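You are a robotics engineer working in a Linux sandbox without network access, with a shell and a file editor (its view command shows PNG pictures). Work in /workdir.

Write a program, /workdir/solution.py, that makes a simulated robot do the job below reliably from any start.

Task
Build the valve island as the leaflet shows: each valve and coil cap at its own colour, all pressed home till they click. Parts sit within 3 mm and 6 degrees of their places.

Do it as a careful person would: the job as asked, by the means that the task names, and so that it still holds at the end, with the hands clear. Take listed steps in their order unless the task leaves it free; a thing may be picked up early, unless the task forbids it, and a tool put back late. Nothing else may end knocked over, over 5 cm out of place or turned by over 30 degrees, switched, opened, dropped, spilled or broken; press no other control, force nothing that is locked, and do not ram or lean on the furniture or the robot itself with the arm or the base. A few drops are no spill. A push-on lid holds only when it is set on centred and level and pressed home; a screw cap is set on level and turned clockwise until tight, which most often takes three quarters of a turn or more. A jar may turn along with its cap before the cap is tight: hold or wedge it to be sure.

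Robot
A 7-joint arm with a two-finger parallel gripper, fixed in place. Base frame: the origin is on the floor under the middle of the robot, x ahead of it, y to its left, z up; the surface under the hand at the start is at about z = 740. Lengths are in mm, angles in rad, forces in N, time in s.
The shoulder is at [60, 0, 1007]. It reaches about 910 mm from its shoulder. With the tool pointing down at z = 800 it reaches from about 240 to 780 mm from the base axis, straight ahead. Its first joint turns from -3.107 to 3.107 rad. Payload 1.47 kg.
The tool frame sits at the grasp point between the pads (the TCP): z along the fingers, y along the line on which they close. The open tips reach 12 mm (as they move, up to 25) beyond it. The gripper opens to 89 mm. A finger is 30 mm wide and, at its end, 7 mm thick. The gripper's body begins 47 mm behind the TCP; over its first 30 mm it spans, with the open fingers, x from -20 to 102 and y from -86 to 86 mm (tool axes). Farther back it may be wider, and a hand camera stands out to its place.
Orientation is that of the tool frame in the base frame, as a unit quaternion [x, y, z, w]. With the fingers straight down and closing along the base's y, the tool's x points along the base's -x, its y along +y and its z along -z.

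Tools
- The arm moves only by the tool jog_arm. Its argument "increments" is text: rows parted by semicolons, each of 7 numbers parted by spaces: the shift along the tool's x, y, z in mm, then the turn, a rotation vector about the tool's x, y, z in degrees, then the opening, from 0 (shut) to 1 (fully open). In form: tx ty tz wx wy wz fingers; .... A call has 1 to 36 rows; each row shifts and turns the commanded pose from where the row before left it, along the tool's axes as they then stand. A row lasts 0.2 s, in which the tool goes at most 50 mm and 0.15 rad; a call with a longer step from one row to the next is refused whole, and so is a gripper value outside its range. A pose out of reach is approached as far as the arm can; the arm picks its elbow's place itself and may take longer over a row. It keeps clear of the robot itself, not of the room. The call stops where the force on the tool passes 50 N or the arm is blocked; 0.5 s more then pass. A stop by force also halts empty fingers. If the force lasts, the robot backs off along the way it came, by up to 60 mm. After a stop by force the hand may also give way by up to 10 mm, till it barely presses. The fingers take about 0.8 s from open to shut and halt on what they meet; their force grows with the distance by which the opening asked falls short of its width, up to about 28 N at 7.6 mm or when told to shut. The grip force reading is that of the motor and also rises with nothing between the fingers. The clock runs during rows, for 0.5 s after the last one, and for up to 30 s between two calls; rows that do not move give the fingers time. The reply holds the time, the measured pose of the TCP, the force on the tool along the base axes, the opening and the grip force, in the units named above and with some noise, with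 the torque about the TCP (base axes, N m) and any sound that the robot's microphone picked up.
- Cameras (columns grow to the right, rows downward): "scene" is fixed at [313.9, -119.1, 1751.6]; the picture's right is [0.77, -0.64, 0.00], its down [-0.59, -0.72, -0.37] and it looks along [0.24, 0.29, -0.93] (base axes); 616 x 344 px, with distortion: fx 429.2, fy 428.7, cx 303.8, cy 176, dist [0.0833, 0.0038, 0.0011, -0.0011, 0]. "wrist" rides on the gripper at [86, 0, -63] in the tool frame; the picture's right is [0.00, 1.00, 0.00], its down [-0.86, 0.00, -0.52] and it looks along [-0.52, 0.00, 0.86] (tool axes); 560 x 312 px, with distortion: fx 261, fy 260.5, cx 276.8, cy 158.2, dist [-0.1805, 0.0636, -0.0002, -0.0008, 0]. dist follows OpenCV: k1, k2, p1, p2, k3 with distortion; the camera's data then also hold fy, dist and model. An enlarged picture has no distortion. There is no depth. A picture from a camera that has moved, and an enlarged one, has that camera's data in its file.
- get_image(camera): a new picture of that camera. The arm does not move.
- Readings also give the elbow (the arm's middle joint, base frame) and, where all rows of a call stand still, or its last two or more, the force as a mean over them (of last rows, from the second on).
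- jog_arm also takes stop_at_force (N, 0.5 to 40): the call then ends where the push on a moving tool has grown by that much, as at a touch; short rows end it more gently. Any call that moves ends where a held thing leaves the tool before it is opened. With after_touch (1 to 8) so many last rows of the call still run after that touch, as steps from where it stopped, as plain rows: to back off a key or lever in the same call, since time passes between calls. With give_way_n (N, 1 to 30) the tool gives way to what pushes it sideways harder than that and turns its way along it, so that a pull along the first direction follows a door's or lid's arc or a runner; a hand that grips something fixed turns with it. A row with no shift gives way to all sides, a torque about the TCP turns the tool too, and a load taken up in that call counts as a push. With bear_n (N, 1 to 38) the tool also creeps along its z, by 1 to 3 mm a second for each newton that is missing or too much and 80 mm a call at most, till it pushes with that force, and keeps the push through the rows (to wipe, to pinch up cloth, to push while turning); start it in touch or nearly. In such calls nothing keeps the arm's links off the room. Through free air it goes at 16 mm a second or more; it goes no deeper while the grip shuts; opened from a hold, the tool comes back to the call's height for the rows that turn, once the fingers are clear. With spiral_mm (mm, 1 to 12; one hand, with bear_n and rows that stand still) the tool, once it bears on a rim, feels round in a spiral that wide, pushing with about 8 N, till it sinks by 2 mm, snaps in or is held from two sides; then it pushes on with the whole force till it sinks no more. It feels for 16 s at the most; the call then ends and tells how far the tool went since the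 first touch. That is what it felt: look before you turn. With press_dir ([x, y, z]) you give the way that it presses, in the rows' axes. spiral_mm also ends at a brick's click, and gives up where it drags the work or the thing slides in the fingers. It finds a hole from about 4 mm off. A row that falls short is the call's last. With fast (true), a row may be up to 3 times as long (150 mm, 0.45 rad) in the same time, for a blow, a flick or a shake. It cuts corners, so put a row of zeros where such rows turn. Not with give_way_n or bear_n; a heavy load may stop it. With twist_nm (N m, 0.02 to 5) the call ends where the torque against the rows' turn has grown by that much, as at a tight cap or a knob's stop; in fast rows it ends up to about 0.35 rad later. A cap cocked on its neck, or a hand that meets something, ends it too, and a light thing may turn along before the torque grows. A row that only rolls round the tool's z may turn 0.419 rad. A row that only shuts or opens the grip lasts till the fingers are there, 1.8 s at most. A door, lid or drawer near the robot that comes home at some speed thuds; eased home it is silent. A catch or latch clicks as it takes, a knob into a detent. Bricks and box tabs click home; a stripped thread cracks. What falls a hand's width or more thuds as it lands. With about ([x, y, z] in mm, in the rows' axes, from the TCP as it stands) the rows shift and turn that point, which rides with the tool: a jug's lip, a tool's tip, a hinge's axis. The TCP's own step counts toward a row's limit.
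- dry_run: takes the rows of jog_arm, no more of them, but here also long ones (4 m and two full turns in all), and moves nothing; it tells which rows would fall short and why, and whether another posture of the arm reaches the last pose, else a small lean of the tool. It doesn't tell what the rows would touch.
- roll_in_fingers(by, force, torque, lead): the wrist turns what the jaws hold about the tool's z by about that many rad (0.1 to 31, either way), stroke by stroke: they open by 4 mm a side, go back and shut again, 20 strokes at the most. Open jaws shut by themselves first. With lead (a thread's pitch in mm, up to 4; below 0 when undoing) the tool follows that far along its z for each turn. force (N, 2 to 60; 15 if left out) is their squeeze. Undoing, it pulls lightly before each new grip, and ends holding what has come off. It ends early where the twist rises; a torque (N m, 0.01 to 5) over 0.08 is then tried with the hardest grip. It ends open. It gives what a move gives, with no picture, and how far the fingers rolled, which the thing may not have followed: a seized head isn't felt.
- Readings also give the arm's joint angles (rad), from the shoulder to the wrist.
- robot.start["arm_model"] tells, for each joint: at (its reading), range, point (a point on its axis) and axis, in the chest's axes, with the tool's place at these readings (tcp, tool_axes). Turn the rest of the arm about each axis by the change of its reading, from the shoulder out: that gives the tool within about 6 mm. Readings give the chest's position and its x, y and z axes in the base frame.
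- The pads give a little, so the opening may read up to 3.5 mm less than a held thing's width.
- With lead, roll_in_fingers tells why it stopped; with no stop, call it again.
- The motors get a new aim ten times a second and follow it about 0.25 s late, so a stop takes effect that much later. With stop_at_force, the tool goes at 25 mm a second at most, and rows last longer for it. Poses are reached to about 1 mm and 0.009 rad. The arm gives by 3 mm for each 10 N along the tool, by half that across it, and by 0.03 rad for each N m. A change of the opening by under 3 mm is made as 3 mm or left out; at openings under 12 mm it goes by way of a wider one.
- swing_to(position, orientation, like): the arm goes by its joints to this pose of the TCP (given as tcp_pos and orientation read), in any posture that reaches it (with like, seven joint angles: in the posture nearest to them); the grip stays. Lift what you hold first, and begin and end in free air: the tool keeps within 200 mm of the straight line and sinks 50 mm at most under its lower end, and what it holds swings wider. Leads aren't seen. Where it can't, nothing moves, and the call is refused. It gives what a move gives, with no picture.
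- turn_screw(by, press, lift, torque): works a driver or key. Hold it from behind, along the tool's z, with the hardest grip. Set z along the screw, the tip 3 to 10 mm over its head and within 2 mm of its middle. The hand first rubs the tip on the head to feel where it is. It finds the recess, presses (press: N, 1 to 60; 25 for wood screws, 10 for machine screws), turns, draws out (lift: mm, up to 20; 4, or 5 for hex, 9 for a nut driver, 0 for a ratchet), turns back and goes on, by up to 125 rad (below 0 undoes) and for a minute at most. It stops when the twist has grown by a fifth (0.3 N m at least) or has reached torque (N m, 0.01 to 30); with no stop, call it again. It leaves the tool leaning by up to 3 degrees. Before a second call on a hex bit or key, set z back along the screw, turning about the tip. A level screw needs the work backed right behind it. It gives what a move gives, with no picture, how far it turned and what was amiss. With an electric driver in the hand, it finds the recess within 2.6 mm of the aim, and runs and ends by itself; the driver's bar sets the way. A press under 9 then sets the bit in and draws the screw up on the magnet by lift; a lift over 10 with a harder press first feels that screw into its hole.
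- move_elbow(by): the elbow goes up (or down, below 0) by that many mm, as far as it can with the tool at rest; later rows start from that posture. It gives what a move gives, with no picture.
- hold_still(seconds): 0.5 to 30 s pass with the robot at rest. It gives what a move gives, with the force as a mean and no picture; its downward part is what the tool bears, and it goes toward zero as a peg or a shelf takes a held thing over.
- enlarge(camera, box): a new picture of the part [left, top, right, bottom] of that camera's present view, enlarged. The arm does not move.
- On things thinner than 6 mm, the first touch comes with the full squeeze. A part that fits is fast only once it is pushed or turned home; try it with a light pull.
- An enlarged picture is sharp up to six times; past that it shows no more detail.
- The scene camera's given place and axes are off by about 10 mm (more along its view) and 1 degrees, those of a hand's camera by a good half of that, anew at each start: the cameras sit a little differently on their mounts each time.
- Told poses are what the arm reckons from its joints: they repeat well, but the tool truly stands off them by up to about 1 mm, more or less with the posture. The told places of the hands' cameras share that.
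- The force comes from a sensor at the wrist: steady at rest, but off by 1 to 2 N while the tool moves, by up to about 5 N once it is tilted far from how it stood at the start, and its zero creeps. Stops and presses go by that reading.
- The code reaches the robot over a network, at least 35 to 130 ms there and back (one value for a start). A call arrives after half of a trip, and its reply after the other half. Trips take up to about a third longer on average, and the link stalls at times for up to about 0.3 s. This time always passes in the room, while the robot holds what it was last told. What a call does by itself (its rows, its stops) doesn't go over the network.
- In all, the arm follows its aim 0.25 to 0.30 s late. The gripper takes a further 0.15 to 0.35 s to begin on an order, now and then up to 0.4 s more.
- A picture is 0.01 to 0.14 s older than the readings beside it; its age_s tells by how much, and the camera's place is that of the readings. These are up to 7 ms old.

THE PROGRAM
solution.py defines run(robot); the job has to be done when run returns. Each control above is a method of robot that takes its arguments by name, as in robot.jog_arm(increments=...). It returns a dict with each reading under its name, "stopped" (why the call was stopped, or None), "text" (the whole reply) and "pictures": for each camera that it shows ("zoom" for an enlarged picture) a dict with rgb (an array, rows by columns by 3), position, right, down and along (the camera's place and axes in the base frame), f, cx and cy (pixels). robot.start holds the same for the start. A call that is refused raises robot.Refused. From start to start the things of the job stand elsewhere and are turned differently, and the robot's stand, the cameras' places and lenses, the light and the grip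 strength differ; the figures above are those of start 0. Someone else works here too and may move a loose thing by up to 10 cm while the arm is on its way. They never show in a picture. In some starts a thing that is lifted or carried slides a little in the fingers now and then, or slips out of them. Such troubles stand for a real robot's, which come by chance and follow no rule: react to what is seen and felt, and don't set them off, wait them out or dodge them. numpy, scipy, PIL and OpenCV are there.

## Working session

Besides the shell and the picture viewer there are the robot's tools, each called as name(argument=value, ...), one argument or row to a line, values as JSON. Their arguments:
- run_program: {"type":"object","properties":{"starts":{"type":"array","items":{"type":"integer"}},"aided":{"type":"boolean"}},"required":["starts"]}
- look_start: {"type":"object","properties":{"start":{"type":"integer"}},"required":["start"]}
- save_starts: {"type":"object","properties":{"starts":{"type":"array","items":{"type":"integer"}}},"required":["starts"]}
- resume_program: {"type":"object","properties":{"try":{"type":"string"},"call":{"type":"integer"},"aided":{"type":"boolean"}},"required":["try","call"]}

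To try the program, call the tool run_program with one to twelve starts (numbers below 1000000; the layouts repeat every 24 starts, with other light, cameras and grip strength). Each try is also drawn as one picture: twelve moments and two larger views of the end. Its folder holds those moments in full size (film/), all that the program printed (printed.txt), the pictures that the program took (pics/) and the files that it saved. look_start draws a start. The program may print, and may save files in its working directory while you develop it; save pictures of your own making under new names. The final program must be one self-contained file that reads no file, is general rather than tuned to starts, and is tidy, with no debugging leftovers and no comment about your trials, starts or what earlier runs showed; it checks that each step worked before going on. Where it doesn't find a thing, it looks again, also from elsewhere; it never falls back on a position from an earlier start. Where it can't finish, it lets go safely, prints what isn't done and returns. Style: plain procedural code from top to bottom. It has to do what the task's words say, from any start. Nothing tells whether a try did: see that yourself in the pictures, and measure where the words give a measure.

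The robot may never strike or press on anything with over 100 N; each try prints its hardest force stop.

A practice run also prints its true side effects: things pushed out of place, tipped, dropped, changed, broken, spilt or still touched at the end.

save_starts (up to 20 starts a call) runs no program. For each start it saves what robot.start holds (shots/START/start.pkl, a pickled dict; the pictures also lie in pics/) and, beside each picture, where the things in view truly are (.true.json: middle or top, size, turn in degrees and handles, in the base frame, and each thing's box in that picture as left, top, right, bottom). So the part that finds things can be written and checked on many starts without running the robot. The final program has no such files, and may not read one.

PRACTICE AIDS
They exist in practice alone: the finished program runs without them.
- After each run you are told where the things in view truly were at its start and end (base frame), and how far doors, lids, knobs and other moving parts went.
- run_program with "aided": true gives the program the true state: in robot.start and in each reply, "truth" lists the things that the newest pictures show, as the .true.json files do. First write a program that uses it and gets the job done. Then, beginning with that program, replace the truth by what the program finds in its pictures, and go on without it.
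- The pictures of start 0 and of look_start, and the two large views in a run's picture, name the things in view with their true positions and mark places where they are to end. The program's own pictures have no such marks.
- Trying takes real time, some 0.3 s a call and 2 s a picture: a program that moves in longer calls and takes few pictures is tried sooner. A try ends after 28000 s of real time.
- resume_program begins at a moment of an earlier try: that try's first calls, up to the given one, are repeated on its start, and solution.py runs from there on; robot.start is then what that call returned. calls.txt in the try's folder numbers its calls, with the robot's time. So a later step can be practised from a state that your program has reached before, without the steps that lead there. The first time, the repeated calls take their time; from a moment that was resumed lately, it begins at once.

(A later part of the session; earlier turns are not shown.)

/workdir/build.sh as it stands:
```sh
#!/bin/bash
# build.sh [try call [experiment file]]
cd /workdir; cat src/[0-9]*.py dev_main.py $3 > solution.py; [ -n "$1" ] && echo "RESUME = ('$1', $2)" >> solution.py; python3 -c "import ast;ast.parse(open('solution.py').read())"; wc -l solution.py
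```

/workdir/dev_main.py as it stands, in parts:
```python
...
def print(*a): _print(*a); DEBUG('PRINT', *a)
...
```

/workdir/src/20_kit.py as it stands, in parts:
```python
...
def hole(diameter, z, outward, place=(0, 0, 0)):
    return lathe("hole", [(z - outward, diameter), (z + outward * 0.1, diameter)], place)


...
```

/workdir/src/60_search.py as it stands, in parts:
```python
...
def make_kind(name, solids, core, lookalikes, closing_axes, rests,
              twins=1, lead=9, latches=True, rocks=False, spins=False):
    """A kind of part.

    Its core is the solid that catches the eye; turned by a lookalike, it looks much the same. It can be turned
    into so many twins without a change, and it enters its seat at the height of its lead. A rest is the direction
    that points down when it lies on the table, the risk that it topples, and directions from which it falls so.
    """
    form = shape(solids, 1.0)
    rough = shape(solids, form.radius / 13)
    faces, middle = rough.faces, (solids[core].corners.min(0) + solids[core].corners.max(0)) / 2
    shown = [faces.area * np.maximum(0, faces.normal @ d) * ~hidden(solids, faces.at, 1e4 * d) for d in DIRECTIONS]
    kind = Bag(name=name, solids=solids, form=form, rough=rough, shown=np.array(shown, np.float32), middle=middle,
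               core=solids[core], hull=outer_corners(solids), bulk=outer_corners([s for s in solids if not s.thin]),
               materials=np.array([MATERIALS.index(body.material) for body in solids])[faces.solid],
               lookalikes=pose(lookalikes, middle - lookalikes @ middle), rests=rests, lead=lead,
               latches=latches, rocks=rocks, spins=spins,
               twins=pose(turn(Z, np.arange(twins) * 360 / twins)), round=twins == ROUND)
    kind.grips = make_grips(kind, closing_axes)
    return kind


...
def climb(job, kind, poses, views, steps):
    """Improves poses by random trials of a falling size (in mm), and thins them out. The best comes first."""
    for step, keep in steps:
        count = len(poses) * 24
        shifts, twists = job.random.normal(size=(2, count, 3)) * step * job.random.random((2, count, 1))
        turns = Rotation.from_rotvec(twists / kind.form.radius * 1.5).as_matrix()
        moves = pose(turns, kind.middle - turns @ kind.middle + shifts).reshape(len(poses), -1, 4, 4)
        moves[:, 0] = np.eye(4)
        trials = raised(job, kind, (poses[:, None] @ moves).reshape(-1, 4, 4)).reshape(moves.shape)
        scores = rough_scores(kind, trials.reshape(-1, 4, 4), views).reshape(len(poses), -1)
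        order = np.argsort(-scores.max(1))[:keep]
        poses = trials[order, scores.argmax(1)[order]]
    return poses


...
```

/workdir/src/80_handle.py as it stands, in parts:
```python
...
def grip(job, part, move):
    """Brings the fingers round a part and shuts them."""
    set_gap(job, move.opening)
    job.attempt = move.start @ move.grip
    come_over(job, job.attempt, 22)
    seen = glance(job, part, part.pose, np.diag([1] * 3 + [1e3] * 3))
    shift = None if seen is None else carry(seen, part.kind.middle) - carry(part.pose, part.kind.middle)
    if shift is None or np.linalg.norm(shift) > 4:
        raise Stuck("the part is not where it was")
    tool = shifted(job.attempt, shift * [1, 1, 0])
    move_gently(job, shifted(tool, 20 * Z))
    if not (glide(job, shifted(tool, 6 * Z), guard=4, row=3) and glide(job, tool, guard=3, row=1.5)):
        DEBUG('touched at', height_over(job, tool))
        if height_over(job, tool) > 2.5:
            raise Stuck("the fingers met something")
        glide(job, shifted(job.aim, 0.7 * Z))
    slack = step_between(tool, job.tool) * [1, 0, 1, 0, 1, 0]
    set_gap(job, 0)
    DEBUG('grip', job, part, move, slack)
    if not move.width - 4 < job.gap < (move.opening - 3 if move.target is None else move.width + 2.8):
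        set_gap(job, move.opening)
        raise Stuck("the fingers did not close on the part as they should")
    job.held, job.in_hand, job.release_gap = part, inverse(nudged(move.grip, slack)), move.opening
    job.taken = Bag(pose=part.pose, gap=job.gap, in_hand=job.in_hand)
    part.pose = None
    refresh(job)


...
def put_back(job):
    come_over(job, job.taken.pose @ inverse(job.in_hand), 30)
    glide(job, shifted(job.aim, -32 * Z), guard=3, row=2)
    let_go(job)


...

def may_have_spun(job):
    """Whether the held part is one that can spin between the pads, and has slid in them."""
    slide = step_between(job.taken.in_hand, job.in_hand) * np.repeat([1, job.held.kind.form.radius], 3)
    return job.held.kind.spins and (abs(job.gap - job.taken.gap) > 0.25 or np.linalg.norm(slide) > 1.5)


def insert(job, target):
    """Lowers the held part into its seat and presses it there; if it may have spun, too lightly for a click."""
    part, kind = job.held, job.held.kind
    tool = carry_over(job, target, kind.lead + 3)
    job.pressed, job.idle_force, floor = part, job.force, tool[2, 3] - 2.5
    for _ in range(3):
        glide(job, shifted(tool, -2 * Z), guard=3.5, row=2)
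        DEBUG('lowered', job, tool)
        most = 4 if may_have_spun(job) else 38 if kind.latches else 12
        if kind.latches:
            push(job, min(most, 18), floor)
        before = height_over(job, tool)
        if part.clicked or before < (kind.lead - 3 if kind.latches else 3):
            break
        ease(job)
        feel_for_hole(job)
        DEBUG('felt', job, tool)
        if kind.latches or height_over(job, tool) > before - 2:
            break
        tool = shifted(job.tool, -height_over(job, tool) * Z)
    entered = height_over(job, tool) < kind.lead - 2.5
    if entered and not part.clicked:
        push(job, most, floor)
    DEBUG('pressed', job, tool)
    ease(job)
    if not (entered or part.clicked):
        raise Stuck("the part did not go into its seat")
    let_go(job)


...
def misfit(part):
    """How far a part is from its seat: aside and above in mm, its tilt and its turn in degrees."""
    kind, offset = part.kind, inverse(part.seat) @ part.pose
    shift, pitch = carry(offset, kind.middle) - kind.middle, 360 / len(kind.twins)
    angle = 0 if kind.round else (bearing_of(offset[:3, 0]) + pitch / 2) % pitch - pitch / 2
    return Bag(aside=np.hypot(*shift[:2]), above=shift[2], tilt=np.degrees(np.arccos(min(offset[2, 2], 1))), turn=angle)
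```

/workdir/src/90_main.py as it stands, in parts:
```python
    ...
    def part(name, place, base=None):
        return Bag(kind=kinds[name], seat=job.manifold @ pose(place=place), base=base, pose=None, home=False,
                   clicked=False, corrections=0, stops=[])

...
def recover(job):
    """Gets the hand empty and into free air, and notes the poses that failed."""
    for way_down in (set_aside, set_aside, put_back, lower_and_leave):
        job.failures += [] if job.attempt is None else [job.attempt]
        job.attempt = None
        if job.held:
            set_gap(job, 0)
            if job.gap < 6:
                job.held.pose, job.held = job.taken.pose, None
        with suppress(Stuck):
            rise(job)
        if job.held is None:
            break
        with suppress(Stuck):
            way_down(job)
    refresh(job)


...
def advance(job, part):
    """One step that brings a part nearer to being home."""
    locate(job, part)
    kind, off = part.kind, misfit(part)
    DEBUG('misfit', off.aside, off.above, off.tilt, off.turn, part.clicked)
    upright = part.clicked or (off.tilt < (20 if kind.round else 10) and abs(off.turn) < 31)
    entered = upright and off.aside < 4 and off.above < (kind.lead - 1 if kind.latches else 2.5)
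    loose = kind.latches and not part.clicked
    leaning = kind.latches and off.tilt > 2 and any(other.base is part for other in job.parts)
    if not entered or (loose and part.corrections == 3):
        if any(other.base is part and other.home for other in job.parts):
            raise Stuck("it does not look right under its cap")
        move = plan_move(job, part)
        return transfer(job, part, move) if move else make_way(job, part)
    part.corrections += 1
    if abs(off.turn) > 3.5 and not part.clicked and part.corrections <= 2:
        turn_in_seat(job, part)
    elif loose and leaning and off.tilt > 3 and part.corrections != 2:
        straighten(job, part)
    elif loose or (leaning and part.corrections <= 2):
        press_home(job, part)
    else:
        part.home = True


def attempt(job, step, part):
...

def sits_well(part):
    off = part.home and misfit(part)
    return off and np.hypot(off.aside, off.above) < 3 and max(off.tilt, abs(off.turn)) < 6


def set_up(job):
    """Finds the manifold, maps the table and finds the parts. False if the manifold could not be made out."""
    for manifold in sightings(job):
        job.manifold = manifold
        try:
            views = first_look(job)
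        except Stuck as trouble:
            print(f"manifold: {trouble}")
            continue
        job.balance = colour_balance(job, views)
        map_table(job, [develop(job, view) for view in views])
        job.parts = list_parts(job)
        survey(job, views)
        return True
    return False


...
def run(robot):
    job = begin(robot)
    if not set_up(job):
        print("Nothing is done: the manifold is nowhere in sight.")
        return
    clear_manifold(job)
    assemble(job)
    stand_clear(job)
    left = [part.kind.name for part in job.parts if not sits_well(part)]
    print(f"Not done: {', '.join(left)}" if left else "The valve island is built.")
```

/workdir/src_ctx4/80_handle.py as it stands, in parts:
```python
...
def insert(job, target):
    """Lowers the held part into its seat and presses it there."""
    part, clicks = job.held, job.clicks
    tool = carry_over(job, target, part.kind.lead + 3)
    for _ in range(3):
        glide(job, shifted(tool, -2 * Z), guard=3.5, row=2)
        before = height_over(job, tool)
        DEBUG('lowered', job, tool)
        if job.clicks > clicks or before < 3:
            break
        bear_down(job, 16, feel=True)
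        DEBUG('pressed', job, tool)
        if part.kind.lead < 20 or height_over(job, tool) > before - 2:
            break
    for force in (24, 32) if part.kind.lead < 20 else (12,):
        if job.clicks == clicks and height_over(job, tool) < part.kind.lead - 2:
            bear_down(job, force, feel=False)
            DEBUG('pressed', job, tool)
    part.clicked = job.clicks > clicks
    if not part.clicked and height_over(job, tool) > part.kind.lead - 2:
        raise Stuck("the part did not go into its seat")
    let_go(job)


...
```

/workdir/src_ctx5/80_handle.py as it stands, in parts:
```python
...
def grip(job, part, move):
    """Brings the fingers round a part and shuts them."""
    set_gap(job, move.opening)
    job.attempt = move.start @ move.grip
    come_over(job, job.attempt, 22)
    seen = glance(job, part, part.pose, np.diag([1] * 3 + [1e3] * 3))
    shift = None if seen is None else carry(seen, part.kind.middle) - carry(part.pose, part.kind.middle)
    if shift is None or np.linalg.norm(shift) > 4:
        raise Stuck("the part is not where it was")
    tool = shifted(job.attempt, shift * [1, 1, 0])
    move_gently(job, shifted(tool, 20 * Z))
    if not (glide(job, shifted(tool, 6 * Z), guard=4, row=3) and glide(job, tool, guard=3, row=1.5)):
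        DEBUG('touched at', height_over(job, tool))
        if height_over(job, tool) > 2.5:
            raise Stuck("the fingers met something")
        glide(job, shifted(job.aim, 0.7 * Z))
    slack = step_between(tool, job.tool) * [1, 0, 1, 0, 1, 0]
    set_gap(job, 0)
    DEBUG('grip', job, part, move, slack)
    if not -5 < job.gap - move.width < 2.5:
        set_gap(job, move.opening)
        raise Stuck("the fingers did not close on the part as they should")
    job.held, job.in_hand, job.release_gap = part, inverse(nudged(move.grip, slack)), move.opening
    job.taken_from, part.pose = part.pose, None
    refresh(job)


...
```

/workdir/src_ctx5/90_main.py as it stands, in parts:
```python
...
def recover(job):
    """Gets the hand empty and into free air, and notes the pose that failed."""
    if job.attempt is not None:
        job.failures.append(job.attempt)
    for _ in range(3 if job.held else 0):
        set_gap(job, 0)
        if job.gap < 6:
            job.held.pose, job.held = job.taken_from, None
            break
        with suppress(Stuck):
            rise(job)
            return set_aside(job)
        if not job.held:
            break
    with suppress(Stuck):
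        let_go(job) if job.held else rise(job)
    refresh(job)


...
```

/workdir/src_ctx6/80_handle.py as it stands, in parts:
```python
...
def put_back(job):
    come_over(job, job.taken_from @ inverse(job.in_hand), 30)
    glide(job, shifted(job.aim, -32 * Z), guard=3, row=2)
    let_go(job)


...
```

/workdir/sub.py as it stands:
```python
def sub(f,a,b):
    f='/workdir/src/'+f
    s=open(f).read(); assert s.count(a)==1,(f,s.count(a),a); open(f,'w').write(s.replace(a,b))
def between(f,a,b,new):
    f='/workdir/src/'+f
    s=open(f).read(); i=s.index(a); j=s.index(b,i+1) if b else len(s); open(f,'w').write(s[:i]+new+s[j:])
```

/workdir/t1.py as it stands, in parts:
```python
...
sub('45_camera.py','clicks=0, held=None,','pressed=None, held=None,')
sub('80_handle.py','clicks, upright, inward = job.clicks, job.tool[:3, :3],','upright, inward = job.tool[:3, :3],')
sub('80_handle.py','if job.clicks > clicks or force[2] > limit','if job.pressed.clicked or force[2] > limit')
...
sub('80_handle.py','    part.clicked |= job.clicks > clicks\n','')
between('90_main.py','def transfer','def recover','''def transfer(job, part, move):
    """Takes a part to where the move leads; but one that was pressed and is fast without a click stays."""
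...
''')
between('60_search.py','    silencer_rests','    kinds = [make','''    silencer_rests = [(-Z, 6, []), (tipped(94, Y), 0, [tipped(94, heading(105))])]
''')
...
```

run_program(
  starts=[205,206,207,208,209,210],
  aided=false,
)

```text
start 205: the program ran to its end; ended at 1278 s after 901 calls; force stops 0; side effects: none; picture: runs/041_start205/film.png
truly, at the start (base frame, mm): solenoid coil middle [530.0, -484.0, 758.0], turned 10.0 degrees; solenoid coil middle [482.0, -543.0, 762.0], turned 21.0 degrees; solenoid coil middle [537.0, -564.0, 762.0], turned -135.0 degrees; solenoid coil middle [427.0, -669.0, 753.0], turned -70.0 degrees; green valve middle [610.0, 13.0, 752.0], turned 144.0 degrees; green coil cap middle [445.0, -472.0, 756.0], turned 173.0 degrees; blue valve middle [559.0, -102.0, 755.0], turned -138.0 degrees; blue coil cap middle [424.0, -502.0, 756.0], turned -135.0 degrees; red valve middle [744.0, -84.0, 787.0], turned 78.0 degrees; red coil cap middle [282.0, -525.0, 747.0], turned 82.0 degrees; yellow valve middle [667.0, -190.0, 761.0], turned -166.0 degrees; yellow coil cap middle [507.0, -324.0, 747.0], turned 90.0 degrees; bronze silencer middle [461.0, -272.0, 747.0], turned -175.0 degrees; bronze silencer middle [620.0, -483.0, 747.0], turned 43.0 degrees; inlet elbow middle [771.0, -232.0, 749.0], turned -85.0 degrees; stop tube middle [256.0, -610.0, 759.0], turned -135.0 degrees
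truly, at the end (base frame, mm): solenoid coil middle [660.0, -311.0, 813.0], turned -135.0 degrees; solenoid coil middle [598.0, -374.0, 813.0], turned -135.0 degrees; solenoid coil middle [629.0, -343.0, 813.0], turned -135.0 degrees; solenoid coil middle [567.0, -404.0, 813.0], turned -135.0 degrees; green valve middle [653.0, -304.0, 799.0], turned -135.0 degrees; green coil cap middle [660.0, -311.0, 835.0], turned 143.0 degrees; blue valve middle [622.0, -335.0, 799.0], turned -135.0 degrees; blue coil cap middle [629.0, -342.0, 834.0], turned -177.0 degrees; red valve middle [591.0, -366.0, 799.0], turned -135.0 degrees; red coil cap middle [598.0, -373.0, 834.0], turned -43.0 degrees; yellow valve middle [560.0, -397.0, 799.0], turned -135.0 degrees; yellow coil cap middle [567.0, -404.0, 834.0], turned 117.0 degrees; bronze silencer middle [518.0, -415.0, 780.0], turned 104.0 degrees; bronze silencer middle [542.0, -439.0, 780.0], turned 105.0 degrees; inlet elbow middle [682.0, -268.0, 781.0], turned -134.0 degrees; valve board middle [704.0, -109.0, 750.0], turned -138.0 degrees
The valve island is built.

start 206: the program ran to its end; ended at 1420 s after 893 calls; force stops 0; side effects: none; picture: runs/041_start206/film.png
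truly, at the start (base frame, mm): solenoid coil middle [532.0, -521.0, 762.0], turned -135.0 degrees; solenoid coil middle [354.0, -581.0, 753.0], turned -58.0 degrees; solenoid coil middle [539.0, -675.0, 753.0], turned 156.0 degrees; solenoid coil middle [453.0, -642.0, 757.0], turned -68.0 degrees; green valve middle [681.0, 3.0, 787.0], turned -139.0 degrees; green coil cap middle [417.0, -428.0, 756.0], turned -13.0 degrees; blue valve middle [627.0, -44.0, 787.0], turned -139.0 degrees; blue coil cap middle [392.0, -486.0, 756.0], turned 133.0 degrees; red valve middle [762.0, -146.0, 788.0], turned -36.0 degrees; red coil cap middle [348.0, -491.0, 756.0], turned -139.0 degrees; yellow valve middle [699.0, -176.0, 761.0], turned -144.0 degrees; yellow coil cap middle [387.0, -392.0, 756.0], turned -135.0 degrees; bronze silencer middle [555.0, -214.0, 747.0], turned -50.0 degrees; bronze silencer middle [487.0, -238.0, 747.0], turned -2.0 degrees; inlet elbow middle [590.0, -162.0, 749.0], turned 169.0 degrees; stop tube middle [221.0, -574.0, 759.0], turned -135.0 degrees
truly, at the end (base frame, mm): solenoid coil middle [563.0, -338.0, 813.0], turned -135.0 degrees; solenoid coil middle [625.0, -276.0, 813.0], turned -135.0 degrees; solenoid coil middle [532.0, -369.0, 813.0], turned -135.0 degrees; solenoid coil middle [594.0, -307.0, 813.0], turned -135.0 degrees; green valve middle [618.0, -269.0, 799.0], turned -135.0 degrees; green coil cap middle [625.0, -276.0, 834.0], turned 2.0 degrees; blue valve middle [587.0, -300.0, 799.0], turned -135.0 degrees; blue coil cap middle [594.0, -307.0, 834.0], turned -167.0 degrees; red valve middle [556.0, -331.0, 799.0], turned -135.0 degrees; red coil cap middle [563.0, -338.0, 834.0], turned -145.0 degrees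; yellow valve middle [525.0, -362.0, 799.0], turned -135.0 degrees; yellow coil cap middle [532.0, -369.0, 834.0], turned -29.0 degrees; bronze silencer middle [483.0, -380.0, 780.0], turned -136.0 degrees; bronze silencer middle [507.0, -404.0, 780.0], turned 105.0 degrees; inlet elbow middle [646.0, -233.0, 781.0], turned -131.0 degrees; valve board middle [705.0, -80.0, 750.0], turned -139.0 degrees
The valve island is built.

start 207: the program ran to its end; ended at 1195 s after 791 calls; force stops 0; side effects: none; picture: runs/041_start207/film.png
truly, at the start (base frame, mm): solenoid coil middle [633.0, 11.0, 756.0], turned 153.0 degrees; solenoid coil middle [626.0, -171.0, 762.0], turned 95.0 degrees; solenoid coil middle [679.0, -119.0, 762.0], turned -90.0 degrees; solenoid coil middle [739.0, -180.0, 753.0], turned 25.0 degrees; green valve middle [376.0, 351.0, 759.0], turned -164.0 degrees; green coil cap middle [457.0, 42.0, 747.0], turned 65.0 degrees; blue valve middle [430.0, 210.0, 752.0], turned -108.0 degrees; blue coil cap middle [546.0, -168.0, 756.0], turned -17.0 degrees; red valve middle [581.0, 378.0, 761.0], turned -47.0 degrees; red coil cap middle [584.0, -225.0, 756.0], turned 7.0 degrees; yellow valve middle [548.0, 283.0, 761.0], turned -74.0 degrees; yellow coil cap middle [390.0, -57.0, 747.0], turned -43.0 degrees; bronze silencer middle [447.0, -275.0, 747.0], turned 64.0 degrees; bronze silencer middle [624.0, -227.0, 756.0], turned 49.0 degrees; inlet elbow middle [670.0, 40.0, 758.0], turned 147.0 degrees; stop tube middle [512.0, -350.0, 759.0], turned -90.0 degrees
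truly, at the end (base frame, mm): solenoid coil middle [587.0, 59.0, 813.0], turned -90.0 degrees; solenoid coil middle [587.0, 15.0, 813.0], turned -90.0 degrees; solenoid coil middle [587.0, 103.0, 813.0], turned -90.0 degrees; solenoid coil middle [587.0, 147.0, 813.0], turned -90.0 degrees; green valve middle [577.0, 147.0, 799.0], turned -90.0 degrees; green coil cap middle [587.0, 147.0, 834.0], turned 99.0 degrees; blue valve middle [577.0, 103.0, 799.0], turned -90.0 degrees; blue coil cap middle [587.0, 103.0, 834.0], turned -38.0 degrees; red valve middle [577.0, 59.0, 799.0], turned -90.0 degrees; red coil cap middle [587.0, 59.0, 834.0], turned 2.0 degrees; yellow valve middle [577.0, 15.0, 799.0], turned -90.0 degrees; yellow coil cap middle [587.0, 15.0, 834.0], turned -26.0 degrees; bronze silencer middle [594.0, -27.0, 780.0], turned -151.0 degrees; bronze silencer middle [560.0, -27.0, 780.0], turned 153.0 degrees; inlet elbow middle [572.0, 194.0, 781.0], turned -99.0 degrees; coil board middle [587.0, -155.0, 750.0], turned -90.0 degrees
elbow: the part is not where it was
Not done: elbow

start 208: the program ran to its end; ended at 1347 s after 870 calls; force stops 0; side effects: none; picture: runs/041_start208/film.png
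truly, at the start (base frame, mm): solenoid coil middle [563.0, 40.0, 762.0], turned -94.0 degrees; solenoid coil middle [591.0, -13.0, 762.0], turned -173.0 degrees; solenoid coil middle [634.0, 125.0, 762.0], turned -107.0 degrees; solenoid coil middle [688.0, -33.0, 752.0], turned 119.0 degrees; green valve middle [493.0, 592.0, 763.0], turned 95.0 degrees; green coil cap middle [528.0, 122.0, 756.0], turned 155.0 degrees; blue valve middle [471.0, 499.0, 762.0], turned -175.0 degrees; blue coil cap middle [513.0, 44.0, 756.0], turned -81.0 degrees; red valve middle [646.0, 617.0, 761.0], turned 89.0 degrees; red coil cap middle [520.0, -5.0, 756.0], turned -81.0 degrees; yellow valve middle [664.0, 429.0, 760.0], turned -161.0 degrees; yellow coil cap middle [524.0, 199.0, 750.0], turned 13.0 degrees; bronze silencer middle [774.0, 46.0, 747.0], turned -140.0 degrees; bronze silencer middle [484.0, 240.0, 747.0], turned 123.0 degrees; inlet elbow middle [629.0, 180.0, 750.0], turned -40.0 degrees; valve board middle [590.0, 526.0, 750.0], turned -85.0 degrees
truly, at the end (base frame, mm): solenoid coil middle [587.0, 215.0, 813.0], turned -90.0 degrees; solenoid coil middle [587.0, 259.0, 813.0], turned -90.0 degrees; solenoid coil middle [587.0, 304.0, 813.0], turned -90.0 degrees; solenoid coil middle [587.0, 347.0, 813.0], turned -90.0 degrees; green valve middle [577.0, 347.0, 799.0], turned -90.0 degrees; green coil cap middle [587.0, 347.0, 834.0], turned 162.0 degrees; blue valve middle [577.0, 303.0, 799.0], turned -90.0 degrees; blue coil cap middle [587.0, 303.0, 834.0], turned 10.0 degrees; red valve middle [577.0, 259.0, 799.0], turned -90.0 degrees; red coil cap middle [587.0, 259.0, 834.0], turned -9.0 degrees; yellow valve middle [577.0, 215.0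, 799.0], turned -90.0 degrees; yellow coil cap middle [587.0, 215.0, 834.0], turned 45.0 degrees; bronze silencer middle [594.0, 173.0, 780.0], turned -150.0 degrees; bronze silencer middle [560.0, 173.0, 780.0], turned 149.0 degrees; inlet elbow middle [571.0, 393.0, 781.0], turned -92.0 degrees; coil board middle [544.0, 49.0, 750.0], turned -81.0 degrees
coil: the part is not where it was
coil: the part is not where it was
The valve island is built.

start 209: the program ran to its end; ended at 1481 s after 975 calls; force stops 0; side effects: none; picture: runs/041_start209/film.png
truly, at the start (base frame, mm): solenoid coil middle [692.0, 124.0, 753.0], turned -5.0 degrees; solenoid coil middle [599.0, -67.0, 762.0], turned -127.0 degrees; solenoid coil middle [643.0, -9.0, 762.0], turned 42.0 degrees; solenoid coil middle [742.0, -78.0, 753.0], turned 179.0 degrees; green valve middle [481.0, 662.0, 753.0], turned 98.0 degrees; green coil cap middle [511.0, 54.0, 756.0], turned -93.0 degrees; blue valve middle [456.0, 486.0, 760.0], turned -97.0 degrees; blue coil cap middle [508.0, 4.0, 756.0], turned -93.0 degrees; red valve middle [610.0, 619.0, 761.0], turned 94.0 degrees; red coil cap middle [475.0, -58.0, 756.0], turned 1.0 degrees; yellow valve middle [535.0, 475.0, 759.0], turned -97.0 degrees; yellow coil cap middle [602.0, 111.0, 747.0], turned -92.0 degrees; bronze silencer middle [729.0, 204.0, 747.0], turned 56.0 degrees; bronze silencer middle [725.0, 246.0, 747.0], turned 25.0 degrees; inlet elbow middle [466.0, 322.0, 758.0], turned -80.0 degrees; coil board middle [540.0, 2.0, 750.0], turned -93.0 degrees
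truly, at the end (base frame, mm): solenoid coil middle [587.0, 215.0, 813.0], turned -90.0 degrees; solenoid coil middle [587.0, 347.0, 813.0], turned -91.0 degrees; solenoid coil middle [587.0, 259.0, 813.0], turned -93.0 degrees; solenoid coil middle [587.0, 303.0, 813.0], turned -90.0 degrees; green valve middle [577.0, 347.0, 799.0], turned -90.0 degrees; green coil cap middle [587.0, 347.0, 835.0], turned -82.0 degrees; blue valve middle [577.0, 303.0, 799.0], turned -90.0 degrees; blue coil cap middle [587.0, 303.0, 834.0], turned -73.0 degrees; red valve middle [577.0, 259.0, 799.0], turned -90.0 degrees; red coil cap middle [587.0, 259.0, 834.0], turned 83.0 degrees; yellow valve middle [577.0, 215.0, 799.0], turned -90.0 degrees; yellow coil cap middle [587.0, 215.0, 834.0], turned -19.0 degrees; bronze silencer middle [594.0, 173.0, 780.0], turned -150.0 degrees; bronze silencer middle [560.0, 173.0, 780.0], turned 151.0 degrees; inlet elbow middle [572.0, 393.0, 781.0], turned -89.0 degrees; valve board middle [560.0, 557.0, 750.0], turned -97.0 degrees
red valve: the hand met something, or lost what it held
coil: the hand met something, or lost what it held
coil: the hand met something, or lost what it held
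silencer: the hand met something, or lost what it held
Not done: coil

start 210: the program ran to its end; ended at 1123 s after 759 calls; force stops 0; side effects: none; picture: runs/041_start210/film.png
truly, at the start (base frame, mm): solenoid coil middle [614.0, 48.0, 762.0], turned -61.0 degrees; solenoid coil middle [506.0, -110.0, 753.0], turned -158.0 degrees; solenoid coil middle [771.0, -34.0, 753.0], turned -133.0 degrees; solenoid coil middle [769.0, -116.0, 753.0], turned -85.0 degrees; green valve middle [379.0, 567.0, 761.0], turned 175.0 degrees; green coil cap middle [460.0, 125.0, 747.0], turned 126.0 degrees; blue valve middle [503.0, 346.0, 752.0], turned -37.0 degrees; blue coil cap middle [555.0, -5.0, 756.0], turned -90.0 degrees; red valve middle [503.0, 532.0, 787.0], turned -99.0 degrees; red coil cap middle [555.0, -55.0, 756.0], turned -90.0 degrees; yellow valve middle [467.0, 489.0, 761.0], turned -147.0 degrees; yellow coil cap middle [531.0, 130.0, 751.0], turned -27.0 degrees; bronze silencer middle [433.0, 253.0, 747.0], turned -146.0 degrees; bronze silencer middle [434.0, 44.0, 747.0], turned -141.0 degrees; inlet elbow middle [572.0, 546.0, 758.0], turned 112.0 degrees; valve board middle [486.0, 498.0, 750.0], turned -99.0 degrees
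truly, at the end (base frame, mm): solenoid coil middle [587.0, 209.0, 813.0], turned -90.0 degrees; solenoid coil middle [587.0, 253.0, 813.0], turned -90.0 degrees; solenoid coil middle [587.0, 165.0, 813.0], turned -90.0 degrees; solenoid coil middle [587.0, 297.0, 813.0], turned -91.0 degrees; green valve middle [577.0, 297.0, 799.0], turned -90.0 degrees; green coil cap middle [587.0, 297.0, 834.0], turned 154.0 degrees; blue valve middle [577.0, 253.0, 799.0], turned -90.0 degrees; blue coil cap middle [587.0, 253.0, 834.0], turned -125.0 degrees; red valve middle [577.0, 209.0, 799.0], turned -90.0 degrees; red coil cap middle [587.0, 209.0, 834.0], turned -16.0 degrees; yellow valve middle [577.0, 165.0, 799.0], turned -90.0 degrees; yellow coil cap middle [587.0, 165.0, 834.0], turned 8.0 degrees; bronze silencer middle [560.0, 123.0, 780.0], turned 153.0 degrees; bronze silencer middle [594.0, 123.0, 780.0], turned -150.0 degrees; inlet elbow middle [572.0, 343.0, 781.0], turned -91.0 degrees; valve board middle [486.0, 498.0, 750.0], turned -99.0 degrees
yellow valve: the hand met something, or lost what it held
The valve island is built.
```

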